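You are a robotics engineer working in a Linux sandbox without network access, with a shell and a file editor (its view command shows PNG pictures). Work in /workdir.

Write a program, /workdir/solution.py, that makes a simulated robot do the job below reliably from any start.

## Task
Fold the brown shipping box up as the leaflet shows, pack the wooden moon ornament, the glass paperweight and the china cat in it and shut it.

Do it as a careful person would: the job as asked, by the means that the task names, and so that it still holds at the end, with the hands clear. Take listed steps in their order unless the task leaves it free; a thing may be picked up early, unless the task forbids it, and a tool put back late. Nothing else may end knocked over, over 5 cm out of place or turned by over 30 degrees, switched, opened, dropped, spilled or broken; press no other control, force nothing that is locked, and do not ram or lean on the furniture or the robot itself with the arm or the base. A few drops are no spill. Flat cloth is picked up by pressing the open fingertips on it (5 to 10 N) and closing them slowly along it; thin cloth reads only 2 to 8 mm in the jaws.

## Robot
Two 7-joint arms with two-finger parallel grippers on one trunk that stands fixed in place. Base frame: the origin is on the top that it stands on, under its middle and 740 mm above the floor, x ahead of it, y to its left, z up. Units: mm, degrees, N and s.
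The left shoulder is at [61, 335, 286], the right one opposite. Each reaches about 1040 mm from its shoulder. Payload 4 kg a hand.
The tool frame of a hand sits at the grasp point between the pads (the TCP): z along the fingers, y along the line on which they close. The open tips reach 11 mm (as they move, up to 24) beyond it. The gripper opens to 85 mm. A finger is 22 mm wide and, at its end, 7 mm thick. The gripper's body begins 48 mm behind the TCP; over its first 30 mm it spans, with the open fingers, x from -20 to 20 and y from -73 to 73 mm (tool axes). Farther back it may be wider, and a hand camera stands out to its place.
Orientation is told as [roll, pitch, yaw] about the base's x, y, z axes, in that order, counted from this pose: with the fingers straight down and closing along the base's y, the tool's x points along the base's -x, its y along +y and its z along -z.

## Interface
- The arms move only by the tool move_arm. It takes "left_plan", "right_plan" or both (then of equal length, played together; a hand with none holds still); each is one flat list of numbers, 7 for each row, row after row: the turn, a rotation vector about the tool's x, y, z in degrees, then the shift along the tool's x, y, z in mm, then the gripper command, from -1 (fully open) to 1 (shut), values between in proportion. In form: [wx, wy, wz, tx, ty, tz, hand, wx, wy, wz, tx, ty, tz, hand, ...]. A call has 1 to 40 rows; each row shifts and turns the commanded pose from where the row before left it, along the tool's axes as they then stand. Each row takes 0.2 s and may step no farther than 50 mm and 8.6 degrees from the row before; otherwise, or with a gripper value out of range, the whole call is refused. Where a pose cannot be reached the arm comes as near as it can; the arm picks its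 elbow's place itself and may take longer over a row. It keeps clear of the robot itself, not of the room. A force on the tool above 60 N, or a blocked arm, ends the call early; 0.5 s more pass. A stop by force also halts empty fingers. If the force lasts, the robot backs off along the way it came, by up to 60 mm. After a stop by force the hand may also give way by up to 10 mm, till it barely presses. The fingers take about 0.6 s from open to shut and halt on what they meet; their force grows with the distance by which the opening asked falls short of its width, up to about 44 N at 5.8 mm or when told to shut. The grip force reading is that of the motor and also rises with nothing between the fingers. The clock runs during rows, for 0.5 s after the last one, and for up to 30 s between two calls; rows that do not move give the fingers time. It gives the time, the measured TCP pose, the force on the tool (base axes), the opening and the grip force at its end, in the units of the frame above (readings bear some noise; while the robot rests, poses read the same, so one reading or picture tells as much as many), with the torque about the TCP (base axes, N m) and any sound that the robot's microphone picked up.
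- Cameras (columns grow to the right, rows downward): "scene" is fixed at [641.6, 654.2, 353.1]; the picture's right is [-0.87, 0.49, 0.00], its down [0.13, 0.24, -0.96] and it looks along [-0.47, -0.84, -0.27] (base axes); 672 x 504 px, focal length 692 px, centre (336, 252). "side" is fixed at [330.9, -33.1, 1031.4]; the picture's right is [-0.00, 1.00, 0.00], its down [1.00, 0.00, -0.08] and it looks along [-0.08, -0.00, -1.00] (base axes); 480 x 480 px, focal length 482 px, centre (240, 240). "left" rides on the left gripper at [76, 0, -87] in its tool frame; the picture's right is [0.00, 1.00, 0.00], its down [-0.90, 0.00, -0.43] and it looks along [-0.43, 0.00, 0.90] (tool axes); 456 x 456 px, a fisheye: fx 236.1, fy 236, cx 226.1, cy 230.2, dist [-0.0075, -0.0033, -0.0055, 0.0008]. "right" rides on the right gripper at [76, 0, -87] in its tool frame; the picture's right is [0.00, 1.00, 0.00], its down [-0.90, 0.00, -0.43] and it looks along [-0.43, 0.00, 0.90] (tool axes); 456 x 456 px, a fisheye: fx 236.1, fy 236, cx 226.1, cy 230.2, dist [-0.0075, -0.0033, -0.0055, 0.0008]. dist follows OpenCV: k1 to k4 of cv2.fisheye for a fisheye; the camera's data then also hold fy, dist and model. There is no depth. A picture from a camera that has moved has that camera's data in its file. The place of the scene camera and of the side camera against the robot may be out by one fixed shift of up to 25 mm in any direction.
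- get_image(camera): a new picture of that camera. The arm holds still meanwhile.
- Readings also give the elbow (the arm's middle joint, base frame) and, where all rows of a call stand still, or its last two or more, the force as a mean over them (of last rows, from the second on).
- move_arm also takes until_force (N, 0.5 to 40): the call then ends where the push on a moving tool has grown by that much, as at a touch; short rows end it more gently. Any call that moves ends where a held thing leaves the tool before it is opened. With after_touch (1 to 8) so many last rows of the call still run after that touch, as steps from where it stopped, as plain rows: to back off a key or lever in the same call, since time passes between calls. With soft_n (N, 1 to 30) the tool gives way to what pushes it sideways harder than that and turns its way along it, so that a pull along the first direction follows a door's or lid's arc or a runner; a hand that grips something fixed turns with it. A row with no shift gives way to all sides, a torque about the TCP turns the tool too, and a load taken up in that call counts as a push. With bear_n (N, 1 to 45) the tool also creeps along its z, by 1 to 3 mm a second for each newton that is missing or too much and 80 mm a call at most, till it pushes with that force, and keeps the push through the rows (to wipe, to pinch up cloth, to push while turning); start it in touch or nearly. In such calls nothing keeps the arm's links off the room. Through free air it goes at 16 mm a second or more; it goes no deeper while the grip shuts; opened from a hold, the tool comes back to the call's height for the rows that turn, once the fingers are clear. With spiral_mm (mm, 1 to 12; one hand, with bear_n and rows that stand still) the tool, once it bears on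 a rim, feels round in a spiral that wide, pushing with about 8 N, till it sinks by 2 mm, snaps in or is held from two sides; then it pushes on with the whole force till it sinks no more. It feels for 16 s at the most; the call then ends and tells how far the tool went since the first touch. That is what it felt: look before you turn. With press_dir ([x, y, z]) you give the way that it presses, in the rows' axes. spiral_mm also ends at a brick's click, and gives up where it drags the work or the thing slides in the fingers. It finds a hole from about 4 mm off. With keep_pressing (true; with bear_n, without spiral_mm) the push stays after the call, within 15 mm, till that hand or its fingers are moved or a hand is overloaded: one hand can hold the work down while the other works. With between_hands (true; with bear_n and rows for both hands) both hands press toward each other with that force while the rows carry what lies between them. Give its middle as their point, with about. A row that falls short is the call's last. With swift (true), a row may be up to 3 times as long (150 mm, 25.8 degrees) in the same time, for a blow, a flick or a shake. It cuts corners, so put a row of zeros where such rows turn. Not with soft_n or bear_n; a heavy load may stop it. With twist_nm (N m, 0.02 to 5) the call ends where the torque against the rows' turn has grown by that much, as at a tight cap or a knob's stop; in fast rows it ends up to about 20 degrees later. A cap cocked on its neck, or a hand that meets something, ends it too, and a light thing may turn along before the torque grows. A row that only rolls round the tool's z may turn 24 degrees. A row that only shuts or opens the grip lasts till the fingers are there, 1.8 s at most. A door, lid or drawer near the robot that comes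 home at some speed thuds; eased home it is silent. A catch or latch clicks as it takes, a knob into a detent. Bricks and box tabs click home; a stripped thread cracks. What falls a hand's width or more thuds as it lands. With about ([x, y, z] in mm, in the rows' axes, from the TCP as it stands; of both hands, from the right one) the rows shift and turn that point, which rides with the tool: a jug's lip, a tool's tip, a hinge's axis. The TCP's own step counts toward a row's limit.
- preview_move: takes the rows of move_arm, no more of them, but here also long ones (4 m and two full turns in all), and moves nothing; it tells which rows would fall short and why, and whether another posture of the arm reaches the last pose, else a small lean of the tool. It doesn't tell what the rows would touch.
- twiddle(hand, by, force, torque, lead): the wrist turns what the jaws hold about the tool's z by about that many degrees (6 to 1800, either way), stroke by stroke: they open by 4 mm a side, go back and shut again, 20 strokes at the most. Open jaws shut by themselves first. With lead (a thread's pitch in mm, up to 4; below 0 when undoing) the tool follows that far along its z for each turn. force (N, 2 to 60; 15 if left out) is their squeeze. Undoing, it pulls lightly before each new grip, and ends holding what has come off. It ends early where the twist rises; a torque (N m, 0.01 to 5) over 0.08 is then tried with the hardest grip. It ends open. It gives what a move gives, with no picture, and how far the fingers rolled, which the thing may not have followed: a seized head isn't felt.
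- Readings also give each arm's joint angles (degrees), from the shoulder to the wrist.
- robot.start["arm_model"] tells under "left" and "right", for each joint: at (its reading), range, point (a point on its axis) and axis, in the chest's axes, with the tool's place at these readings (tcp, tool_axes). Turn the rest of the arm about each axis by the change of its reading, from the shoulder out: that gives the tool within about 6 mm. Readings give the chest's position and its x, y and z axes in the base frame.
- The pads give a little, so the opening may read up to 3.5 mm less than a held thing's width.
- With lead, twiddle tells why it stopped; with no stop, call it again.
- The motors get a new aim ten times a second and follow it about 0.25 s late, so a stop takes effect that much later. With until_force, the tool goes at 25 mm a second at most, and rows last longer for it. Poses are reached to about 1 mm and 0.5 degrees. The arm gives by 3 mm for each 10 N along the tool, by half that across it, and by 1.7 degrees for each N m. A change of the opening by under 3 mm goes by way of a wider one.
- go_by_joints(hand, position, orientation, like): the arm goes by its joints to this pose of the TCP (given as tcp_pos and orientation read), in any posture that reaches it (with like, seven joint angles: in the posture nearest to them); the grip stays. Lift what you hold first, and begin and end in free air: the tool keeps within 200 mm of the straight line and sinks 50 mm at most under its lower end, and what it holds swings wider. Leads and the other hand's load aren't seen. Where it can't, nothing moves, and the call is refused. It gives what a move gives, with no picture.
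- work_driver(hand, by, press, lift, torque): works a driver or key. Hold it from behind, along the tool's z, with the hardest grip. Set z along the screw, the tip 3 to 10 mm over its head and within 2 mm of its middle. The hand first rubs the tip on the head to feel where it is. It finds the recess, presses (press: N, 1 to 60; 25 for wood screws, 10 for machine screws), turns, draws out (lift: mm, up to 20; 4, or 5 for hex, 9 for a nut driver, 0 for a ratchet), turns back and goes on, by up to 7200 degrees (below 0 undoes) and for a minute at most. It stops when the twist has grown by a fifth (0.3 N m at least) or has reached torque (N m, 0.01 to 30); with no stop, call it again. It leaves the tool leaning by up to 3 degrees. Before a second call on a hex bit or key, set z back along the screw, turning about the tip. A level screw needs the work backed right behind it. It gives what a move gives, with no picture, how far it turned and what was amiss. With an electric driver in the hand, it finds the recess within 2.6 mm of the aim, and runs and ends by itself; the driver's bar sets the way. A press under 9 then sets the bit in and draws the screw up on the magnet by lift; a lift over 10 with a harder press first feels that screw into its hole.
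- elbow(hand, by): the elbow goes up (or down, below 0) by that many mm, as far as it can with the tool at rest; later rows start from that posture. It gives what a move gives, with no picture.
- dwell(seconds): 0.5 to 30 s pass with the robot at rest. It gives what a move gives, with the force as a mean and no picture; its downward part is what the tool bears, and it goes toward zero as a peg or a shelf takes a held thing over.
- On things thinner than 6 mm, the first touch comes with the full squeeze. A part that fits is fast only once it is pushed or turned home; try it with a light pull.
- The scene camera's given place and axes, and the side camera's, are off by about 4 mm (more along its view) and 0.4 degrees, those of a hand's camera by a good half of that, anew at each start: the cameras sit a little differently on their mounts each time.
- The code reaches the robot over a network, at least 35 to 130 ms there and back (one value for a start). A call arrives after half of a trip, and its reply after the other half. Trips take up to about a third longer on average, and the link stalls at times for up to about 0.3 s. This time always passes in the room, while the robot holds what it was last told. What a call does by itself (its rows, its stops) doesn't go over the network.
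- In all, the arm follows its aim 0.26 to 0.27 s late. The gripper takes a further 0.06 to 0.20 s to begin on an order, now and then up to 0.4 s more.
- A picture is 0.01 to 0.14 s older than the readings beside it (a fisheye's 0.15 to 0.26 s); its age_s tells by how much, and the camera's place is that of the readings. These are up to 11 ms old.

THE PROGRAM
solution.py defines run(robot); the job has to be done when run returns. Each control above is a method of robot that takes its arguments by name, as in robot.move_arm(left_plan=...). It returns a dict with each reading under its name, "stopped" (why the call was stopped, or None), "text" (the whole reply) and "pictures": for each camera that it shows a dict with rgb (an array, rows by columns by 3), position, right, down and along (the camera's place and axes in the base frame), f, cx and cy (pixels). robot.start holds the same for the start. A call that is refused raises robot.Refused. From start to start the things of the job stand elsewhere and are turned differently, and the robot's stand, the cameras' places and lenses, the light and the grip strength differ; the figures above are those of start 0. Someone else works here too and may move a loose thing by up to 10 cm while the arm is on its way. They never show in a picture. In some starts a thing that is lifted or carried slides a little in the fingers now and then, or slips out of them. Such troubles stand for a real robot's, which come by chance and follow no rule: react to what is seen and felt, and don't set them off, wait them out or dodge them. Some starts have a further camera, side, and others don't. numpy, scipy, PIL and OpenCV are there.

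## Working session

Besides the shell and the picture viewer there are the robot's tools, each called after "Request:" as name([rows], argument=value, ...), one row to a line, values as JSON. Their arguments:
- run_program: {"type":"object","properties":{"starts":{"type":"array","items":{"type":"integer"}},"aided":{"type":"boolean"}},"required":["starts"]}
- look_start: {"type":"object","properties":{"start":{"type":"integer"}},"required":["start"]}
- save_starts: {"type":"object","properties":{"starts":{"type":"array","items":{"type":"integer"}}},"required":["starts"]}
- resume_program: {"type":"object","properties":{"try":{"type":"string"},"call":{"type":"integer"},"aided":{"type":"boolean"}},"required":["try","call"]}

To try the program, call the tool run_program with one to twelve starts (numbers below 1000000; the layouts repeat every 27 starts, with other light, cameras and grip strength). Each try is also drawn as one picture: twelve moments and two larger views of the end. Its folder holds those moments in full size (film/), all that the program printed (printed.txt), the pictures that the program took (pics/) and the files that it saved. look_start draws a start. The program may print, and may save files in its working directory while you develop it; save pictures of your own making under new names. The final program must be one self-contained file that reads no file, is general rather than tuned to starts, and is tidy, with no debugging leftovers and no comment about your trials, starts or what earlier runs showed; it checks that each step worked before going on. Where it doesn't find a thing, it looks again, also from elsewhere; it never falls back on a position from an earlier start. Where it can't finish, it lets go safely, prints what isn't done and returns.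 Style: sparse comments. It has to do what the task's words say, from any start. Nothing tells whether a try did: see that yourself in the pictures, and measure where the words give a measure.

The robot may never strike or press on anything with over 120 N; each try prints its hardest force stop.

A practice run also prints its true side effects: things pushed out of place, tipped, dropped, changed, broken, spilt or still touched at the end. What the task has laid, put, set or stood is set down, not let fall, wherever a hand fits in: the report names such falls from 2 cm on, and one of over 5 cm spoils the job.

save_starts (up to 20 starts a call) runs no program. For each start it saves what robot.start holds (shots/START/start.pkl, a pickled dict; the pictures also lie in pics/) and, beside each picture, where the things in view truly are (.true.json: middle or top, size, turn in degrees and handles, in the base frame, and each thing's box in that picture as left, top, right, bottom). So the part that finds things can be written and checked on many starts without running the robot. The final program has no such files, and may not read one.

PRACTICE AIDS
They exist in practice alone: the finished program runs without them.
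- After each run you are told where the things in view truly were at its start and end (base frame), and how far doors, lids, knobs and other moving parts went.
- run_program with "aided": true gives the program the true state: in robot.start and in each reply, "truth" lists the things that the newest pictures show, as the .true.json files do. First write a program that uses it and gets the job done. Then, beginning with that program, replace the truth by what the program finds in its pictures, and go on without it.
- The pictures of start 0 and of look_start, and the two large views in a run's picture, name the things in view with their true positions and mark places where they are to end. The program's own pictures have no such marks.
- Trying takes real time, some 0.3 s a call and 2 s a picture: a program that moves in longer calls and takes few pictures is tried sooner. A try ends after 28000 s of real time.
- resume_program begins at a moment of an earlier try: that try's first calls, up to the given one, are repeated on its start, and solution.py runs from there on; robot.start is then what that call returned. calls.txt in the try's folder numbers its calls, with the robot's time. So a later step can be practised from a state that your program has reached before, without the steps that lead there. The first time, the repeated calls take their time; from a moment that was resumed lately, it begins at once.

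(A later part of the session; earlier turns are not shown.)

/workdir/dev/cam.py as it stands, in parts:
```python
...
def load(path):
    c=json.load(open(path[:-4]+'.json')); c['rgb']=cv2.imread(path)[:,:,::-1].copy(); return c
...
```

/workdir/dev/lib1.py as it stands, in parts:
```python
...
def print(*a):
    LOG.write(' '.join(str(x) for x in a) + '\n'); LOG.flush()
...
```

```bash
cd /workdir/dev; cat lib1.py
```

```text
import numpy as np, cv2
from scipy.spatial.transform import Rotation as Rot
np.set_printoptions(precision=1, suppress=True, linewidth=200)
UP = np.array([0., 0., 1.])
TIP = np.array([0., 0., 23.8])
OPEN_TIP = np.array([0., 0., 10.5])
def vec(*a): return np.array(a, float)
def unit(v):
    v = np.array(v, float); return v / np.linalg.norm(v)
def sind(a): return np.sin(np.radians(a))
def cosd(a): return np.cos(np.radians(a))
def wrap(a): return (a + 180) % 360 - 180
def bearing(v): return np.degrees(np.arctan2(v[1], v[0]))
def turn(axis, deg): return Rot.from_rotvec(unit(axis) * np.radians(deg)).as_matrix()
def angle_between(A, B): return np.degrees(Rot.from_matrix(A.T @ B).magnitude())
def down(yaw, lean=(0, 0)):
    R = np.array([[cosd(yaw), sind(yaw), 0], [sind(yaw), -cosd(yaw), 0], [0, 0, -1.]])
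    return Rot.from_rotvec([-lean[1], lean[0], 0], degrees=True).as_matrix() @ R
def yaw_lean(R):
    b = -R[:, 2]; n = np.hypot(b[0], b[1])
    lean = b[:2] / max(n, 1e-9) * np.degrees(np.arctan2(n, b[2]))
    return bearing(Rot.from_rotvec([lean[1], -lean[0], 0], degrees=True).apply(R[:, 0])), lean
def still(n): return n
class Arm:
    def __init__(s, bot, name):
        s.bot, s.name = bot, name
        s.sign = 1 if name == 'left' else -1
        s.shoulder = vec(60, 330 * s.sign, 286)
        s.pressed = False
        s.sync(); s.grip = 1 - 2 * min(85, s.gap) / 85
    def read(s, k): return np.array(s.bot.last[f'{s.name}_{k}'], float)
    @property
    def pose(s): return s.read('tcp_pos'), Rot.from_euler('xyz', s.read('orientation'), degrees=True).as_matrix() @ np.diag([-1., 1, -1])
    @property
    def gap(s): return float(s.read('finger_gap'))
    @property
    def force(s): return s.read('mean force' if s.name + '_mean force' in s.bot.last else 'contact_force')
    def sync(s): s.p, s.R = s.pose
    def at(s, off=TIP):
        p, R = s.pose; return p + R @ off
    def aim(s, off=TIP): return s.p + s.R @ off
    def way(s, pts, off=TIP, step=40, spin=8):
        """pts: (point, R or None, grip or None)"""
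        out = []; a, A, g = s.aim(off), s.R, s.grip
        for w in pts:
            w = w if isinstance(w, tuple) else (w,)
            b = np.array(w[0], float); B = w[1] if len(w) > 1 and w[1] is not None else A
            h = w[2] if len(w) > 2 else g
            r = Rot.from_matrix(A.T @ B).as_rotvec(); d = np.linalg.norm(r)
            n = max(1, int(np.ceil(max(np.linalg.norm(b - a) / step, (np.linalg.norm(b - a) + d * np.linalg.norm(off)) / 48, np.degrees(d) / spin) - 1e-6)))
            for k in range(1, n + 1):
                R = A @ Rot.from_rotvec(r * k / n).as_matrix()
                out.append((a + (b - a) * k / n - R @ off, R, h))
            a, A, g = b, B, h
        return out
    def go(s, *pts, off=TIP, step=40, spin=8, rest=0, **kw):
        w = s.way(pts, off, step, spin); return s.bot.play({s: w + w[-1:] * rest}, **kw)
    def route(s, p, R, g, height, off=TIP):
        a = s.aim(); b = p + R @ (TIP - off); (y0, l0), (y1, l1) = yaw_lean(s.R), yaw_lean(R)
        top = lambda q, M: vec(q[0], q[1], max(q[2], height))
        A, B = top(a, s.R), top(b, R)
        wa, wb = A - s.R[:, 2] * 333 - s.shoulder, B - R[:, 2] * 333 - s.shoulder
        h0, h1 = bearing(wa), bearing(wb); r0, r1 = np.hypot(*wa[:2]), np.hypot(*wb[:2])
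        t0, t1 = h0 + wrap(y0 - h0), h1 + wrap(y1 - h1)
        n = int(np.ceil(max(abs(t1 - t0) / 8, np.linalg.norm(l1 - l0) / 8, np.linalg.norm(B - A) / 45, 1)))
        pts = [(A, s.R)] if A[2] > a[2] + 1 else []
        for k in np.arange(1, n + 1) / n:
            M = down(t0 + (t1 - t0) * k, l0 + (l1 - l0) * k); q = A + (B - A) * k
            w = (q - M[:, 2] * 333 - s.shoulder)[:2]; r = np.linalg.norm(w)
            q = q + np.r_[w / r * max(0, min(r0, r1, 300) - r), 0]
            pts.append((q, M, g))
        return s.way(pts + [(b, R, g)], step=48, spin=8.5)
    def travel(s, p, R, g=1, height=160, off=TIP): return s.bot.play({s: s.route(np.array(p, float), R, g, height, off)})
    def raise_elbow(s):
        e = s.read('elbow'); t = s.bot.last['time_s']; s.bot.take(s.bot.r.elbow(hand=s.name, by=200)); print('elbow', s.name, e, s.read('elbow'), s.read('joint angles'), round(s.bot.last['time_s'] - t, 1))
    def touch(s, d, dist, f=3, step=3):
        r = s.go(s.aim() + unit(d) * dist, step=step, until_force=f); return bool(r['stopped'])
    def press(s, f, d=-UP, rows=4):
        s.pressed = True
        return s.bot.play({s: [(s.p, s.R, s.grip)] * rows}, bear_n=f, keep_pressing=True, press_dir=[float(x) for x in s.R.T @ d])
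    def hold(s, p, R, f=25, g=1, off=TIP, height=160):
        s.travel(p + UP * 7, R, g, height, off); s.touch(-UP, 15); s.press(f)
    def lift(s, dz=90, g=None):
        goal = s.aim() + UP * dz
        for _ in range(2):
            r = s.go((goal, None, s.grip if g is None else g), rest=2 * s.pressed)
            if s.pressed: s.sync(); s.pressed = False
            if not r['stopped']: break
class Bot:
    def __init__(s, robot):
        s.r = robot; s.truth = {}; s.calls = 0
        s.take(robot.start); s.calls = 0
        s.left, s.right = Arm(s, 'left'), Arm(s, 'right')
    def take(s, r):
        s.calls += 1
        if 'left_tcp_pos' in r: s.last = r
        odd = [l[:160] for l in r.get('text', '').split('\n') if l.strip() and not l.startswith(('left', 'right', 'time_s', 'chest', 'head pan', 'truth', 'stopped', 'taken', 'stops so far', 'hardest'))]
        if odd: print('TEXT', s.calls, odd)
        t = r.get('truth')
        if t:
            for x in (t['things'] if isinstance(t, dict) else t): s.truth[x['name']] = x
        return r
    def pic(s, c): return s.take(s.r.get_image(camera=c))['pictures'][c]
    def play(s, paths, **kw):
        n = max(map(len, paths.values()))
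        paths = {a: p + p[-1:] * (n - len(p)) for a, p in paths.items()}
        for i in range(0, n, 40):
            plans = {}
            for a, path in paths.items():
                rows = []
                for p, R, g in path[i:i + 40]:
                    rows += [*Rot.from_matrix(a.R.T @ R).as_rotvec(degrees=True), *(a.R.T @ (p - a.p)), g]
                    a.p, a.R, a.grip = p, R, g
                plans[a.name + '_plan'] = [float(x) for x in rows]
            r = s.take(s.r.move_arm(**plans, **kw))
            if r['stopped']:
                if 'changed by as much' not in r['stopped'] and 'held thing left' not in r['stopped']: print('STOP', s.calls, r['stopped'][:200])
                for a in paths: a.sync()
                break
            for a in paths:
                e, t = np.linalg.norm(a.pose[0] - a.p), angle_between(a.pose[1], a.R)
                if np.linalg.norm(a.force) < 2.5 and 'bear_n' not in kw and (e > 6 or t > 2.5) and not a.pressed:
                    print('RESYNC', s.calls, a.name, round(e, 1), round(t, 1), a.read('joint angles'), [l for l in r['text'].split('\n') if 'short' in l][:1])
                    a.sync()
        return r
B = 'brown shipping box'
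LOG = open('log.txt', 'a')
def print(*a):
    LOG.write(' '.join(str(x) for x in a) + '\n'); LOG.flush()
SHORT = {'right side':'RS','left side':'LS','right front ear':'RFE','left front ear':'LFE','right back ear':'RBE','left back ear':'LBE','front wall':'FW','wall top':'WT','inner wall':'IW','back wall':'BW','lid':'LID','lid flap':'FL','right lid wing':'RW','left lid wing':'LW'}
def hinges(b):
    H = {SHORT[n[19:]]: t['now'] for n, t in b.truth.items() if n.startswith(B) and 'now' in t}
    return ' '.join(f'{k}={H[k]:.0f}' for k in SHORT.values() if k in H and abs(H[k]) > .7)
def ang(b, k): return b.truth[B + ' ' + [n for n in SHORT if SHORT[n] == k][0]]['now']
class Frame:
    def __init__(s, x, y, yaw): s.c, s.yaw, s.F = vec(x, y, 0), yaw, turn(UP, yaw)
    def __call__(s, *p): return s.c + s.F @ vec(*p)
    def dir(s, *p): return s.F @ vec(*p)
    def local(s, p): return s.F.T @ (p - s.c)
    def down(s, yaw, lean=(0, 0)): return s.F @ down(yaw, lean)
def frame(b):
    t = b.truth[B]; return Frame(t['centre'][0], t['centre'][1], t['yaw'])
def tell(b, tag='', *arms, off=TIP, W=None):
    t = b.truth[B]; W = W or frame(b)
    print(f"#{b.calls} {b.last['time_s']:.0f}s", tag, 'box', [round(x) for x in t['centre']], t['yaw'], t['tilt'] or '', hinges(b), *[f'| {a.name[0]} {W.local(a.at(off))} F{W.F.T @ a.force}' for a in arms])
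def drag(b, a, goal, f=10, gain=1.2):
    W = frame(b); G = Frame(*goal); R = W.down(0)
    a.travel(W(0, 30, 10), R, -1, 200, OPEN_TIP); a.touch(-UP, 15); a.press(f)
    p = a.aim(OPEN_TIP); q = G(*W.local(p))
    a.go((p + (q - p) * gain, turn(UP, wrap(G.yaw - W.yaw) * 1.5) @ R), off=OPEN_TIP, step=6, spin=1.5, bear_n=f)
    tell(b, 'dragged', a); a.lift(30)
```

```bash
cd /workdir/dev; cat ops.py; echo -------; cat e8.py; echo ------; cat e10.py
```

```text
def stepper(b, a, W, off, other=None):
    def mv(pts, tag='', **kw):
        r = a.go(*pts, off=off, rest=2, **kw); tell(b, tag, a, *([other] if other else []), off=off, W=W); return r
    return mv
def side(b, s, work, hold, overs=((156, 6),)):
    W = frame(b); off = vec(-11, 0, 23.8)
    R = lambda lean: W.down(0 if s > 0 else 180, (-s * lean, 0))
    hold.hold(W(-s * 60, 0, 3), W.down(180 if s > 0 else 0, (-s * 10, 0)), 42)
    work.travel(W(s * 151, 0, 6), R(6), 1, 160, off); work.touch(-UP, 15); z0 = work.at(off)[2]
    mv = stepper(b, work, W, off, hold)
    P = lambda x, z, l: (W(s * x, 0, z0 + z), R(l))
    x = 128
    mv([P(148, -.5, 6), P(144, -1, 6), P(138, -1.5, 6), P(133, -2, 6), P(x, -2, 6)], 'in')
    for _ in range(2):
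        lack = 21 - work.force @ W.dir(s, 0, 0)
        if lack < 2: break
        x -= min(8, lack / 1.0); mv([P(x, -2, 6)], 'more')
    edge = s * W.local(work.at(off))[0]; d = edge - x; h = edge - 45.5
    arc = lambda t, d: P(h + 45.5 * cosd(t) - d, 45.5 * sind(t) - 2, 6)
    mv([arc(t, d) for t in (3, 6, 10, 14, 18, 22)], 'arc')
    mv([arc(t, d * k) for t, k in ((26, .95), (31, .85), (36, .75), (42, .6))], 'arc')
    mv([P(x + h - 99, 29, l) for x, l in ((118, 5), (113, 4), (108, 2), (103, 0), (97, 0))], 'up')
    for over, t in overs:
        end = (99 + 38 * cosd(over) + 1.5 * sind(over) - 5, 1.5 + 38 * sind(over) - 1.5 * cosd(over) - 3.5)
        mv([P(90, 30, 0), P(82, 30, 0), P(74, 28, 0), P(*end, 0)], 'over')
        b.take(b.r.dwell(seconds=t)); tell(b, f'dwell {t}', work, off=off)
        mv([P(76, 34, 0), P(90, 38, 0), P(105, 38, 0), P(120, 38, 0)], 'rel')
    work.lift(70); hold.lift(100); tell(b)
def ear(b, s, e, work, yaw, over=150, r=40):
    """e=-1 front, +1 back"""
    W = frame(b); R = W.down(yaw); mv = stepper(b, work, W, TIP)
    hx, hy = (4.6, 11) if yaw % 180 else (11, 4.6)
    def P(t, gap=0):
        n = 1.5 + hy * abs(sind(t)) + hx * abs(cosd(t)) + gap
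        return W(s * (100 - r * sind(t) + n * cosd(t)), e * (73.4 + r * cosd(t) + n * sind(t)), 9)
    work.travel(P(-25, 12) + UP * 50, R, 1, 80); work.go(P(-25, 12), step=15)
    mv([P(t, -1) for t in range(-15, 91, 15)] + [P(t, -1) for t in np.linspace(100, over, 5)], 'over')
    b.take(b.r.dwell(seconds=3))
    mv([P(t, 2) for t in np.linspace(over, 80, 5)], 'rel')
    work.lift(60)
def grip_for(w): return 1 - 2 * w / 85
def chain(fw, wt, iw):
    a = np.cumsum([fw, wt, iw]); L = vec(45, 6.7, 44)
    return vec(95.7 - L @ cosd(a), L @ sind(a))
def front_up(b, work, hold, x0=43, yaw=-90, k=1):
    W = frame(b); R0 = W.down(yaw); Y = W.dir(0, 1, 0)
    off = lambda s: R0.T @ W.dir(s * k * 45.5, 11, 0) + OPEN_TIP
    A, Bf = off(1), off(-1)
    R = lambda roll, skew: turn(UP, k * skew) @ turn(Y, -k * roll) @ R0
    hold.hold(W(0, 58, 3), W.down(90, (0, 18)), 42)
    xa, xb = x0 + k * 45.5, x0 - k * 45.5
    work.travel(W(xa, -181, 6), R(-1, 4), -1, 100, A); work.touch(-UP, 15); z0 = work.at(A)[2]
    mv = stepper(b, work, W, A)
    work.go(W(xa, -178, z0 - .3), off=A)
    W = frame(b); y0 = -171; work.go(W(xa, -174, z0 - .3), off=A, step=2)
    P = lambda x, c, d, dz=0: W(x, y0 + c[0] + d, z0 + c[1] + dz)
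    c = chain(6, 6, 6)
    mv([P(xa, (0, 0), 3.5, -1), P(xa, chain(2, 2, 2), 3.5), P(xa, chain(4, 4, 4), 3.5), P(xa, c, 3.5)], 'lift')
    mv([(P(xa, c, 3.5), R(8, 4))], 'roll', spin=5)
    mv([(P(xa, c, 3.5), R(8, 0))], 'yaw', spin=2)
    mv = stepper(b, work, W, Bf); dz = -91 * sind(8)
    mv([(P(xb, c, 3.5, dz), R(8, -3))], 'yaw', spin=2)
    mv([(P(xb, chain(10, 9, 8), 3, dz), R(4, -3)), (P(xb, chain(15, 12, 11), 3, dz), R(0, -2))], 'up')
    mv([(P(xb, chain(f, 14, 12), 3, dz - d), R(0, 0)) for f, d in ((22, 0), (30, 0), (40, 3), (50, 8))], 'up')
    mv([W(xb, -112, 68), W(xb, -98, 66), W(xb, -86, 64), W(xb, -76, 64)], 'up')
    b.take(b.r.dwell(seconds=3))
    mv([W(xb, -100, 60), W(xb, -135, 55), W(xb, -165, 55)], 'rel')
    work.lift(60)
def roll_over(b, work, x=20, yaw=-90):
    W = frame(b); R = lambda l: W.down(yaw, (0, l)); off = R(0).T @ W.dir(0, -11, 0) + TIP
    mv = stepper(b, work, W, off)
    P = lambda y, z, l=0: (W(x, y, z), R(l))
    work.travel(W(x, -185, 62), R(0), 1, 120, off)
    mv([P(y - 22, z) for y, z in ((-140, 62), (-120, 70), (-100, 78), (-80, 82), (-70, 82))], 'up')
    mv([P(y - 22, z) for y, z in ((-60, 78), (-52, 71), (-44, 62), (-38, 53), (-30, 47))], 'over')
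    mv([P(-45, 45), P(-40, 43)], 'flat')
    arc = lambda f, r, d: P(-69.8 + r * cosd(f) + (1.5 - d) * sind(f), 46.5 - r * sind(f) + (1.5 - d) * cosd(f), min(12, f / 5))
    for fs in ((10, 20, 30), (40, 50, 60), (70, 80), (90,)):
        r = mv([arc(f, 30 + f / 22, 3) for f in fs], f'down {fs[-1]}')
    for d in (6, 9):
        r = mv([arc(90, 34, d)], f'push {d}')
    print(r['text'][:300])
    mv([P(-55, 16, 12)], 'rel')
    work.lift(80)
def crease(b, hinge, out, w, work, hold, hold_at, over, t=6, flip=False, hflip=False, H=21):
    """hinge (x,y) in box frame, out: outward bearing"""
    W0 = frame(b); c = W0(*hinge, 0); W = Frame(c[0], c[1], W0.yaw + out)
    off = vec(11 if flip else -11, 0, 23.8); k = w / 45.5
    R = lambda lean: W.down(180 if flip else 0, (-lean, 0))
    hold.hold(W(*hold_at, 3), W.down(0 if hflip else 180, (-10, 0)), 42)
    work.travel(W(w + 6.5, 0, 6), R(6), 1, 160, off); work.touch(-UP, 15); z0 = work.at(off)[2]
    mv = stepper(b, work, W, off, hold)
    P = lambda u, z, l: (W(u, 0, z0 + z), R(l))
    u = w - 16.5
    mv([P(w + 3.5, -.5, 6), P(w - .5, -1, 6), P(w - 6.5, -1.5, 6), P(w - 11.5, -2, 6), P(u, -2, 6)], 'in')
    for _ in range(2):
        lack = H - work.force @ W.dir(1, 0, 0)
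        if lack < 2: break
        u -= min(8, lack); mv([P(u, -2, 6)], 'more')
    edge = W.local(work.at(off))[0]; d = edge - u; h = edge - w
    arc = lambda t, d: P(h + w * cosd(t) - d, w * sind(t) - 2, 6)
    mv([arc(t, d) for t in (3, 6, 10, 14, 18, 22)], 'arc')
    mv([arc(t, d * q) for t, q in ((26, .95), (31, .85), (36, .75), (42, .6))], 'arc')
    mv([P(x * k + h, 29 * k, l) for x, l in ((19, 5), (14, 4), (9, 2), (4, 0), (-2, 0))], 'up')
    end = (-.85 * w - 10, w * sind(over) + 1)
    if over < 135:
        u = 22.5 * cosd(over) / sind(over) + 1.8 - 4
        mv([P(u / 2, 24, 0), P(u, 24, 0)], 'over')
    else: mv([P(-9 * k, 30 * k, 0), P(-17 * k, 30 * k, 0), P(-27 * k, 28 * k, 0), P(-38 * k, 24 * k, 0), P(end[0], max(end[1], 20 * k), 0), P(end[0], max(end[1], 13 * k), 0), P(*end, 0)], 'over')
    b.take(b.r.dwell(seconds=t)); tell(b, f'dwell {t}', work, off=off, W=W)
    if over < 135:
        mv([P(u, 24, 0) for u in (6, 12, 20, 30, 40)], "rel")
    else: mv([P(-36 * k, 22 * k, 0), P(-23 * k, 34 * k, 0), P(-9 * k, 38 * k, 0), P(6, 38 * k, 0), P(21, 38 * k, 0)], 'rel')
    work.lift(70); hold.lift(100); tell(b)
def back_up(b, work, hold, x=45):
    W = frame(b)
    hold.hold(W(-20, -10, 3), W.down(-90, (0, -12)), 25)
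    T = lambda l: W.down(90, (0, l)); off = T(0).T @ W.dir(0, -11, 0) + TIP
    C = lambda t, dz=-15, r=189: W(x, 76.5 + r * cosd(t), 1.5 + r * sind(t) + dz)
    work.travel(W(x, 290, 10), T(0), 1, 140, off); mv = stepper(b, work, W, off, hold)
    mv([W(x, 280, 3), W(x, 270, 3), W(x, 263, 3)], 'in')
    mv([C(t, 0, 186) for t in (2, 5, 8, 12)], 'up'); mv([C(t, 0, 186) for t in (16, 20, 25)], 'up')
    mv([C(30, -5), C(35, -10), C(40)], 'up'); mv([(C(t), T(t / 6)) for t in (50, 60, 70, 80, 88, 94)], 'up')
    b.take(b.r.dwell(seconds=3)); tell(b)
    mv([(C(t), T(max(0, t - 40) / 4)) for t in (80, 70, 60, 50, 40, 32)], 'rel')
    work.go(work.aim() + W.dir(0, 15, 60)); hold.lift(100); tell(b)
def shut(b, work, hold, x=-20, hx=65):
    W = frame(b)
    T = lambda l: W.down(90, (0, l)); off = T(0).T @ W.dir(0, -11, 0) + TIP
    Rh = lambda l: W.down(-90, (0, -l)); oh = Rh(0).T @ W.dir(0, -.5, 0) + TIP
    hold.hold(W(hx, -78, 48), Rh(22), 15, off=oh, height=100); hp = hold.aim(oh)
    C = lambda t, dz=-15: W(x, 76.5 + 189 * cosd(t), 1.5 + 189 * sind(t) + dz)
    work.travel(C(30) + W.dir(0, 10, 0), T(0), 1, 200, off); mv = stepper(b, work, W, off, hold)
    mv([(C(t), T(t / 4)) for t in (40, 50, 60, 70, 80)], 'up')
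    A = lambda a, r=90, d=0: (W(x, 76.5 - r * cosd(a) - (d - 1.5) * sind(a), 46.5 + r * sind(a) + (1.5 - d) * cosd(a)), T(25))
    mv([A(a, 80 + a / 2) for a in (95, 85, 75, 65, 55, 45, 35, 26)], 'shut'); b.pic(hold.name)
    for l in (14, 7, 0):
        hold.go((hp, Rh(l)), off=oh, spin=3, rest=2); tell(b, f'roll {l}', work, hold, W=W)
    b.pic(hold.name)
    for a in (22, 18, 15, 12, 9):
        mv([A(a)], f'shut {a}')
        if np.linalg.norm(work.force) > 25: break
    hold.go((hp, Rh(12)), off=oh, spin=4); hold.lift(60); mv = stepper(b, work, W, off)
    for a, d in ((6, 0), (3, 0), (0, 0), (0, 3), (0, 6), (0, 9)):
        if np.linalg.norm(work.force) > 15: break
        mv([A(a, 90, d)], f'press {a} {d}')
    b.take(b.r.dwell(seconds=3))
    mv([work.aim(off) + UP * 10], 'up10'); mv([work.aim(off) + UP * 20], 'up30')
    work.go(work.aim() + UP * 130, step=12); tell(b)
    b.take(b.r.dwell(seconds=20)); tell(b)
-------
def run(robot):
    b = Bot(robot); tell(b); L, R = b.left, b.right
    R.lift(100)
    W = frame(b); R.travel(W(130, -150, 160), W.down(0))
    side(b, 1, R, L)
    side(b, -1, L, R)
    W = frame(b); R.travel(W(100, -130, 160), W.down(-90))
    L.hold(W(70, 200, 3), W.down(90), 15)
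    ear(b, 1, -1, R, -90); ear(b, -1, 1, R, -90)
    L.lift(100); R.hold(W(70, -150, 3), W.down(-90), 15)
    ear(b, 1, 1, L, 0); ear(b, -1, -1, L, -90)
    R.lift(100); tell(b)
    W = frame(b); R.travel(W(200, -220, 200), W.down(-90))
    L.lift(80); L.travel(W(30, 200, 200), W.down(90))
    front_up(b, R, L)
    roll_over(b, R)
    L.lift(100); tell(b)
    b.pic('right'); b.pic('left')
------
def run(robot):
    b = Bot(robot); tell(b); L, R = b.left, b.right
    W = frame(b); R.travel(W(200, -220, 200), W.down(-90))
    L.lift(80); L.travel(W(30, 200, 200), W.down(90))
    front_up(b, R, L)
    W = frame(b); work = R; x = 0
    T = lambda l: W.down(-90, (0, l)); oo = T(0).T @ W.dir(0, -11, 0) + TIP
    P = lambda y, z, l=0: (W(x, y, z), T(l))
    work.travel(W(x, -182, 62), T(0), 1, 120, oo)
    mv = stepper(b, work, W, oo)
    mv([P(y - 22, z) for y, z in ((-140, 62), (-120, 70), (-100, 78), (-80, 83), (-62, 84), (-48, 80))], 'up')
    mv([P(y - 22, z) for y, z in ((-36, 73), (-25, 69), (-14, 68))], 'over')
    mv([P(-39, 67)], 'back'); mv([P(-43, 66)], 'back')
    mv([P(-41.5, 58)], 'flat'); mv([P(-40.5, 50)], 'flat')
    arc = lambda f, r, d=2.5: P(-72 + r * cosd(f) - (d - 1.5) * sind(f), 47 + max(0, 2 - f / 15) - r * sind(f) - (d - 1.5) * cosd(f), max(0, f - 30) / 5)
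    for f in range(30, 91, 30):
        mv([arc(g, 32 + g / 15) for g in (f - 20, f - 10, f)], f'down {f}')
        if np.linalg.norm(work.force) > 30: break
    b.pic('right'); b.pic('left')
    mv = stepper(b, work, W, oo, L)
    for d in range(8, 60, 5):
        if np.linalg.norm(work.force) > 42: break
        r = mv([arc(90, 38, d)], f'push {d}')
        if ang(b, 'IW') + ang(b, 'WT') > 176: print(r['text'][-400:]); break
    work.go(work.aim(oo) + W.dir(0, d + 10, 3), off=oo, step=8); tell(b, 'rel')
    work.lift(60); tell(b)
    W = frame(b); work.go((W(0, -73, 60), T(0))); work.touch(-UP, 20, 3); tell(b, 'top', work)
    for k in range(4):
        work.go(work.aim() - UP * 3, rest=2); tell(b, 'top', work)
    work.lift(80); tell(b); L.lift(100); tell(b)
```

```bash
cd /workdir/dev; cat ops2.py; echo -------; cat e13.py; echo ------; cat e14.py; echo -----; cat e15.py; echo ----; cat e12.py; echo ---; cat e11.py; cat e9.py
```

```text
def back_up(b, work, hold, x=45):
    W = frame(b); X = W.dir(1, 0, 0)
    hold.hold(W(-20, -30, 3), W.down(-90, (0, -12)), 25)
    R0 = W.down(0, (0, -8)); off = vec(0, 0, 14); H = W(x, 76.5, 1.5)
    p0 = W(x, 261, 20)
    work.travel(p0 + UP * 50, R0, grip_for(30), 130, off); work.go(p0, off=off, step=12)
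    work.go((p0, R0, 1), off=off, rest=3); tell(b, f'pinch {work.gap}', work, off=off)
    mv = stepper(b, work, W, off)
    Q = lambda t: (H + turn(X, t) @ (p0 - H) * (1 + t / 1500), turn(X, t * .9) @ R0)
    mv([Q(t) for t in range(4, 37, 4)], 'lift')
    b.take(b.r.dwell(seconds=3))
    mv([Q(t) for t in range(32, 15, -4)], 'lower')
    work.go((work.aim(), None, grip_for(30)), rest=3); work.go(work.aim() - work.R[:, 2] * 50); tell(b, 'free')
    T = lambda l: W.down(90, (0, l)); off = T(0).T @ W.dir(0, -11, 0) + TIP
    C = lambda t, dz=-15: W(x, 76.5 + 189 * cosd(t), 1.5 + 189 * sind(t) + dz)
    work.travel(W(x, 280, 10), T(0), 1, 140, off); mv = stepper(b, work, W, off, hold)
    mv([C(t) for t in (7, 12, 17, 23, 30, 40)], 'up'); mv([(C(t), T(t / 6)) for t in (50, 60, 70, 80, 88, 94)], 'up')
    b.take(b.r.dwell(seconds=5)); tell(b)
    mv([(C(t), T(max(0, t - 40) / 4)) for t in (80, 70, 60, 50, 40, 32)], 'rel')
    work.go(work.aim() + W.dir(0, 15, 60)); hold.lift(100); tell(b)
def pack(b, a, name, x):
    W = frame(b); t = b.truth[name]; Z = np.zeros(3); p = vec(*t['centre'][:2], 16)
    h = bearing(p - a.shoulder); yaw = h + (t['yaw'] - h + 90) % 180 - 90
    a.travel(p + UP * 50, down(yaw), grip_for(75), 260, Z); b.pic(a.name); a.go(p + UP * 6, off=Z, step=15)
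    a.go((a.aim(Z), None, 1), off=Z, rest=4); g = a.gap
    a.go(a.aim() + UP * 60, rest=4); print(name, t, 'gap', g, a.gap, a.force)
    a.travel(W(x, 0, 60), W.down(0), 1, 260, Z); a.go(W(x, 0, 32), off=Z, step=15); a.touch(-UP, 15, 2)
    tell(b, 'set', a, off=Z)
    a.go((a.aim(), None, grip_for(g + 12)), rest=4); a.lift(100); print(W.local(np.array(b.truth[name]['centre'])))
def preclose(b, work, hold, x=20, last=48):
    W = frame(b)
    T = lambda l: W.down(90, (0, l)); off = T(0).T @ W.dir(0, -11, 0) + TIP
    Rh = W.down(-90, (0, -12)); oh = W.down(-90).T @ W.dir(0, 11, 0) + TIP
    hold.hold(W(30, -74, 48), Rh, 20, off=oh, height=120)
    C = lambda t, dz=-15: W(x, 76.5 + 189 * cosd(t), 1.5 + 189 * sind(t) + dz)
    work.travel(C(30) + W.dir(0, 10, 0), T(0), 1, 260, off); mv = stepper(b, work, W, off, hold)
    mv([(C(t), T(t / 6)) for t in (40, 50, 60, 70, 80)], 'up')
    A = lambda a, bw=88, r=120, d=0: (W(x, 76.5 + 45 * cosd(bw) - r * cosd(a) - (d - 1.5) * sind(a), 1.5 + 45 * sind(bw) + r * sind(a) + (1.5 - d) * cosd(a)), T(15))
    mv([A(a) for a in (95, 85, 75, 65, 55, last)], 'shut')
    for a in (40, 35, 30):
        mv([A(a)], 'more')
        if np.linalg.norm(work.force) > 4: break
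    b.take(b.r.dwell(seconds=5))
    mv([A(a) for a in (45, 55, 65, 75, 85, 95, 105)] + [(C(60), T(10))], 'rel')
    work.go(work.aim() + W.dir(0, 15, 60)); hold.lift(100); tell(b)
def squeeze_shut(b, plus, minus, s=92, yaws=(0, 0), d=17):
    W = frame(b); arms = {1: plus, -1: minus}; Y = dict(zip((1, -1), yaws))
    offs = {k: W.down(y).T @ W.dir(-k * 11, 0, 0) + TIP for k, y in Y.items()}
    def P(k, bw, lid, x, d, lean, out=3):
        f = bw + lid
        return W(k * x, 76.5 + 45 * cosd(bw) + s * cosd(f) - d * sind(f), 1.5 + 45 * sind(bw) + s * sind(f) + d * cosd(f)), W.F @ turn((1, 0, 0), -lean) @ down(Y[k], (out * k, 0))
    def mv(pts, tag):
        w = {a: a.way([P(k, *q) for q in pts], offs[k]) for k, a in arms.items()}
        b.play({a: p + p[-1:] * 2 for a, p in w.items()}); tell(b, tag, plus, minus, W=W)
        bw, f = ang(b, 'BW'), ang(b, 'BW') + ang(b, 'LID'); q = frame(b).local(plus.at())[1:] - vec(76.5 + 45 * cosd(bw), 1.5 + 45 * sind(bw))
        print('   s,d', round(q @ vec(cosd(f), sind(f))), round(q @ vec(-sind(f), cosd(f))))
    th = min(ang(b, 'RW'), ang(b, 'LW')); bw, lid = ang(b, 'BW'), ang(b, 'LID')
    D = lambda a: d - 2 - 37.4 * (1 - sind(a))
    l0 = 90 - (bw + lid + 36)
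    for k in (-1, 1): arms[k].travel(*P(k, bw, lid, 108 + 37.4 * cosd(th), D(th), l0), 1, 240, offs[k])
    for q in (0, .25, .5, .75, 1):
        a = th + (90 - th) * q
        mv([(bw, lid, 96 + 37.4 * cosd(a) - 3.5 * q, D(a), l0)], 'fold')
    grip = 92.5
    mv([(bw, lid, grip, d, l0, 14)], 'roll')
    for _ in range(2):
        half = sum(k * W.local(a.at(offs[k]))[0] for k, a in arms.items()) / 2
        grip -= half - 95.3; print('half', half, grip)
        mv([(bw, lid, grip, d, l0, 14)], 'squeeze')
    b.pic(minus.name)
    S = lambda t: (bw + (90 - bw) * t, lid + (48 - lid) * t, grip, d, l0 * (1 - t), 14)
    for t in (.25, .5, .75, 1): mv([S(t - .16), S(t - .08), S(t)], 'close')
    for l in (54, 60, 66, 74):
        mv([(90, l - 3, grip, d, 0, 14), (90, l, grip, d, 0, 14)], 'down')
    b.pic(minus.name)
    mv([(90, 74, 96, d, 0, 14), (90, 74, 102, d, 0, 14), (90, 74, 115, d, 0, 14)], 'let go')
    b.take(b.r.dwell(seconds=5)); tell(b)
    plus.lift(120); minus.lift(120)
    minus.travel(W(-60, 260, 200), W.down(Y[-1]))
    W = frame(b); plus.travel(W(0, -40, 100), W.down(-90), 1, 170); mv = stepper(b, plus, W, TIP)
    for z in (80, 70, 60, 54, 49, 46, 43):
        mv([W(0, -40, z)], f'press {z}')
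        if plus.force[2] > 10: break
    b.take(b.r.dwell(seconds=3))
    plus.go(plus.aim() + UP * 20, step=5); plus.lift(120); tell(b)
    b.take(b.r.dwell(seconds=20)); tell(b)
-------
def run(robot):
    b = Bot(robot); tell(b); L, R = b.left, b.right
    W = frame(b); L.lift(80); L.travel(W(170, 260, 200), W.down(0)); R.lift(60)
    crease(b, (94.6, 205), 0, 37.4, L, R, (-140, 0), 85, t=1)
    crease(b, (-94.6, 205), 180, 37.4, R, L, (-140, 0), 85, t=1)
    W = frame(b); L.travel(W(100, 330, 200), W.down(90))
    crease(b, (45, 264.6), 90, 38.4, L, R, (-125, 0), 171)
    W = frame(b); L.lift(60); R.lift(60)
    back_up(b, L, R)
    R.travel(W(160, -200, 200), W.down(-90))
    b.pic('side')
    for n, x in (('china cat', 56), ('wooden moon ornament', -58), ('glass paperweight', -3)): pack(b, L, n, x)
    b.pic('left'); tell(b)
    preclose(b, L, R)
    b.pic('left'); b.pic('right')
------
def run(robot):
    b = Bot(robot); L, R = b.left, b.right; b.pic('side'); b.pic('scene'); b.pic('right'); tell(b)
    squeeze_shut(b, R, L)
    b.pic('left'); b.pic('right')
-----
def run(robot):
    b = Bot(robot); L, R = b.left, b.right
    up = {a: a.way([vec(*a.aim()[:2], max(a.aim()[2], 320))]) for a in (L, R)}; b.play(up)
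    def both(x, y, z, yaw, lean):
        b.play({a: a.route(vec(x, y * a.sign, z), down(yaw * a.sign, (lean[0], lean[1] * a.sign)), -1, 320) for a in (L, R)})
        b.play({a: [(a.p, a.R, -1)] for a in (L, R)})
        print(x, y, z, yaw, lean, *[(a.at(), a.read('joint angles'), a.read('elbow')) for a in (L, R)])
        b.pic('left'); b.pic('right')
    both(370, 200, 330, -90, (0, 0))
    both(370, 200, 330, 0, (0, 0))
    both(370, 140, 330, 60, (0, 0))
    both(300, 110, 320, 0, (0, 0))
----
def run(robot):
    b = Bot(robot); tell(b); L, R = b.left, b.right
    W = frame(b); L.lift(60); R.lift(60); R.travel(W(0, -100, 180), W.down(-90)); L.travel(W(120, 260, 200), W.down(0))
    back_up(b, L, R)
    b.pic('left'); b.pic('right')
    shut(b, L, R)
    b.pic('left'); b.pic('right')
---
def run(robot):
    b = Bot(robot); tell(b); L, R = b.left, b.right
    W = frame(b); L.lift(80); L.travel(W(170, 260, 200), W.down(0)); R.lift(60)
    crease(b, (94.6, 205), 0, 37.4, L, R, (-140, 0), 172)
    crease(b, (-94.6, 205), 180, 37.4, R, L, (-140, 0), 172)
    W = frame(b); L.travel(W(100, 330, 200), W.down(90))
    crease(b, (45, 264.6), 90, 38.4, L, R, (-125, 0), 125)
    W = frame(b); L.lift(60); R.lift(60)
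    back_up(b, L, R)
    b.pic('left'); b.pic('right')
    shut(b, L, R)
    b.pic('left'); b.pic('right')
def run(robot):
    b = Bot(robot); tell(b); L, R = b.left, b.right
    old = tell
    def t2(b, tag='', *a, **k):
        old(b, tag, *a, **k); print(R.gap); b.pic('right'); b.pic('scene')
    globals()['tell'] = t2
    roll_over(b, R)
```

```bash
cd /workdir; cat dev/cam.py dev/layouts.py mont.py last.sh; ls start0 start0/pics shots/0 shots/0/pics; cat start0/pics/000_left.json; python3 -c "
import json;d=json.load(open('shots/17/pics/000_left.true.json'));print(json.dumps(d)[:5000])"
```

```text
import json, numpy as np, cv2
def load(path):
    c=json.load(open(path[:-4]+'.json')); c['rgb']=cv2.imread(path)[:,:,::-1].copy(); return c
def project(c,P):
    P=np.asarray(P,float)-np.array(c['position'])
    x,y,z=P@np.array(c['right']),P@np.array(c['down']),P@np.array(c['along'])
    if c.get('model')=='fisheye':
        r=np.hypot(x,y)+1e-9; t=np.arctan2(r,z); k=c['dist']
        d=t*(1+k[0]*t**2+k[1]*t**4+k[2]*t**6+k[3]*t**8)/r
        return np.stack([c['cx']+c['f']*x*d,c['cy']+c['fy']*y*d],-1)
    return np.stack([c['cx']+c['f']*x/z,c['cy']+c.get('fy',c['f'])*y/z],-1)
def plane(c,o,u,v,us,vs,res=1):
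    U,V=np.meshgrid(np.arange(us[0],us[1],res),np.arange(vs[0],vs[1],res))
    P=np.array(o)+U[...,None]*np.array(u)+V[...,None]*np.array(v)
    m=project(c,P).astype(np.float32)
    return cv2.remap(c['rgb'],m[...,0],m[...,1],cv2.INTER_CUBIC)
import json,glob,numpy as np
EDGE={0:410,1:390,2:270,4:340,9:390,11:275,13:370,14:425,17:420,21:380,25:305,26:368}
FOOT={3:((310,190),(400,-215)),5:((380,-65),(330,-480)),6:((420,370),(390,-35)),7:((310,50),(290,-370)),8:((315,370),(240,-45)),10:((260,50),(350,-360)),12:((320,-80),(285,-490)),15:((440,270),(385,-160)),16:((410,210),(425,-220)),18:((390,30),(345,-390)),19:((315,10),(285,-410)),20:((320,290),(385,-130)),22:((390,300),(425,-130)),23:((275,370),(280,-50)),24:((310,20),(310,-400))}
def truth(s):
    T={}
    for f in glob.glob(f'/workdir/shots/{s}/pics/*.true.json'):
        t=json.load(open(f)); t=t['things'] if isinstance(t,dict) else t
        for x in t: T[x['name']]=x
    return T
HALF=[(0,-172),(96,-172),(96,-128),(100.5,-121.5),(102,-133),(131,-133),(143,-112),(144.5,-74),(144.5,74),(143,108),(132,126),(100,126),(95,129),(132,170),(132,246),(96,259),(90,266),(79,303),(0,303)]
OUT=np.array(HALF+[(-x,y) for x,y in HALF[::-1]],float)
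if __name__=='__main__':
    import cv2,sys
    sys.path.insert(0,'/workdir'); from mont import mont
    ims=[]
    for s in range(27):
        T=truth(s); im=np.full((270,450,3),255,np.uint8)
        b=T['brown shipping box']; m=1 if s in EDGE else -1
        P=lambda x,y:(int(225+m*y*.36),int(70+x*.36))
        a=np.radians(b['yaw']); R=np.array([[np.cos(a),-np.sin(a)],[np.sin(a),np.cos(a)]])
        W=lambda Q:np.array([P(*(R@q+b['centre'][:2])) for q in Q])
        cv2.fillPoly(im,[W(OUT)],(150,190,220)); cv2.polylines(im,[W(np.array([(-99,-76),(99,-76),(99,76),(-99,76)]))],True,(0,60,120))
        for c in ((60,330),(60,-330),(0,0)): cv2.circle(im,P(*c),17,(90,90,90),-1)
        for c in ((60,330),(60,-330)): cv2.circle(im,P(*c),int(245*.36),(200,200,200),1)
        if s in EDGE: cv2.line(im,P(EDGE[s],-600),P(EDGE[s],600),(0,0,0),1)
        else: cv2.line(im,P(*FOOT[s][0]),P(*FOOT[s][1]),(0,0,255),2)
        for n,t in T.items():
            if n.startswith('brown'): continue
            col={'wooden moon ornament':(0,120,255),'glass paperweight':(255,0,0),'china cat':(200,100,255)}.get(n,(0,160,0))
            if 'centre' in t: cv2.circle(im,P(*t['centre'][:2]),9,col,-1)
        cv2.putText(im,str(s),(5,20),0,.7,(0,0,0),2); cv2.rectangle(im,(0,0),(449,269),(0,0,0))
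        ims.append(im)
    ims.append(ims[0]*0)
    cv2.imwrite('/workdir/m1.png',np.vstack([np.hstack(ims[i:i+4]) for i in range(0,28,4)]))
import sys, cv2, numpy as np
def mont(files, out, cols=4, w=480, labels=None):
    ims=[]
    for i,f in enumerate(files):
        im=cv2.imread(f) if isinstance(f,str) else f
        if im is None: im=np.zeros((100,100,3),np.uint8)
        h=int(im.shape[0]*w/im.shape[1]); im=cv2.resize(im,(w,h),interpolation=cv2.INTER_AREA if w<im.shape[1] else cv2.INTER_CUBIC)
        if labels: cv2.putText(im,str(labels[i]),(4,16),0,0.55,(0,255,255),2)
        ims.append(im)
    H=max(i.shape[0] for i in ims)
    ims=[np.pad(i,((0,H-i.shape[0]),(0,0),(0,0))) for i in ims]
    while len(ims)%cols: ims.append(np.zeros_like(ims[0]))
    cv2.imwrite(out,np.vstack([np.hstack(ims[i:i+cols]) for i in range(0,len(ims),cols)]))
if __name__=='__main__':
    import os
    mont(sys.argv[4:],sys.argv[1],int(sys.argv[2]),int(sys.argv[3]),[os.path.basename(f)[:-4] for f in sys.argv[4:]])
cd /workdir; date; for d in $(ls -d runs/* | tail -${1:-1}); do echo $d; cat $d/log.txt; done
shots/0:
pics
start.pkl

shots/0/pics:
000_left.json
000_left.png
000_left.true.json
000_right.json
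000_right.png
000_right.true.json
000_scene.json
000_scene.png
000_scene.true.json
000_side.json
000_side.png
000_side.true.json

start0:
pics

start0/pics:
000_left.json
000_left.png
000_right.json
000_right.png
000_scene.json
000_scene.png
000_side.json
000_side.png
{"position": [362.8, 136.0, 426.1], "right": [0.0009, 1.0, -0.0003], "down": [0.9023, -0.0006, 0.431], "along": [0.431, -0.0006, -0.9023], "f": 236.1, "cx": 226.1, "cy": 230.2, "fy": 236.0, "dist": [-0.0075, -0.0033, -0.0055, 0.0008], "model": "fisheye", "age_s": 0.168}{"time_s": 0.0, "things": [{"name": "brown shipping box", "centre": [184.0, 147.0, 2.0], "size": [198.0, 153.0, 3.0], "yaw": -10.0, "tilt": 0, "foot_top_z": [0.0, 3.0], "box": [-5, 11, 104, 142]}, {"name": "wooden moon ornament", "centre": [158.0, 597.0, 14.0], "size": [48.0, 48.0, 28.0], "yaw": -8.0, "tilt": 0, "foot_top_z": [0.0, 28.0], "box": [246, 10, 285, 42]}, {"name": "brown shipping box inside", "top": [184.0, 149.0, 3.0], "size": [171.0, 116.0], "yaw": -10.0}, {"name": "glass paperweight", "centre": [352.0, 532.0, 16.0], "size": [48.0, 48.0, 31.0], "yaw": -74.0, "tilt": 0, "foot_top_z": [0.0, 31.0], "box": [211, 112, 240, 140]}, {"name": "china cat", "centre": [261.0, 494.0, 14.0], "size": [55.0, 40.0, 27.0], "yaw": 14.0, "tilt": 0, "foot_top_z": [0.0, 28.0], "box": [188, 60, 216, 92]}, {"name": "brown shipping box right front ear", "centre": [286.0, 26.0, 2.0], "handles": [[278.0, 5.0, 2.0]], "moves": "turns", "axis": [-0.99, 0.17, 0.0], "pivot": [292.0, 54.0, 2.0], "now": -0.0, "shut_open": [90.0, 0.0], "box": [3, 116, 26, 145]}, {"name": "brown shipping box right side", "centre": [304.0, 127.0, 2.0], "moves": "turns", "axis": [-0.17, -0.99, 0.0], "pivot": [282.0, 131.0, 2.0], "now": 0.0, "shut_open": [90.0, 0.0], "box": [14, 102,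 71, 152]}, {"name": "brown shipping box front wall", "centre": [167.0, 50.0, 2.0], "moves": "turns", "axis": [-0.99, 0.17, 0.0], "pivot": [171.0, 72.0, 2.0], "now": -0.0, "shut_open": [90.0, 0.0], "box": [-14, 26, 60, 138]}, {"name": "brown shipping box wall top", "centre": [163.0, 24.0, 2.0], "moves": "turns", "axis": [-0.99, 0.17, 0.0], "pivot": [163.0, 28.0, 2.0], "now": -0.0, "shut_open": [90.0, 0.0], "box": [-14, 33, 47, 133]}, {"name": "brown shipping box inner wall", "centre": [158.0, -1.0, 2.0], "handles": [[156.0, -15.0, 2.0]], "moves": "turns", "axis": [-0.99, 0.17, 0.0], "pivot": [162.0, 21.0, 2.0], "now": 0.0, "shut_open": [90.0, 0.0], "box": [-22, 32, 47, 138]}, {"name": "brown shipping box right back ear", "centre": [321.0, 224.0, 2.0], "handles": [[320.0, 243.0, 2.0]], "moves": "turns", "axis": [0.99, -0.17, 0.0], "pivot": [317.0, 199.0, 2.0], "now": 0.0, "shut_open": [90.0, 0.0], "box": [59, 112, 86, 140]}, {"name": "brown shipping box lid flap", "centre": [232.0, 426.0, 2.0], "handles": [[234.0, 437.0, 2.0]], "moves": "turns", "axis": [0.99, -0.17, 0.0], "pivot": [229.0, 408.0, 2.0], "now": 0.0, "shut_open": [90.0, 0.0], "box": [148, 20, 185, 112]}, {"name": "brown shipping box right lid wing", "centre": [328.0, 322.0, 2.0], "handles": [[341.0, 330.0, 2.0]], "moves": "turns", "axis": [-0.17, -0.99, 0.0], "pivot": [310.0, 322.0, 2.0], "now": 0.0, "shut_open": [90.0, 0.0], "box": [79, 102, 145, 142]}, {"name": "brown shipping box back wall", "centre": [201.0, 245.0, 2.0], "moves": "turns", "axis": [0.99, -0.17, 0.0], "pivot": [197.0, 223.0, 2.0], "now": -0.0, "shut_open": [90.0, 0.0], "box": [45, 17, 115, 125]}, {"name": "model tree", "centre": [235.0, 770.0, 22.0], "size": [32.0, 32.0, 44.0], "yaw": 90.0, "tilt": 0, "foot_top_z": [0.0, 44.0], "box": [343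, 64, 371, 89]}, {"name": "brown shipping box lid", "centre": [217.0, 338.0, 2.0], "moves": "turns", "axis": [0.99, -0.17, 0.0], "pivot": [205.0, 267.0, 2.0], "now": 0.0, "shut_open": [90.0, 0.0], "box": [64, 10, 169, 130]}]}
```

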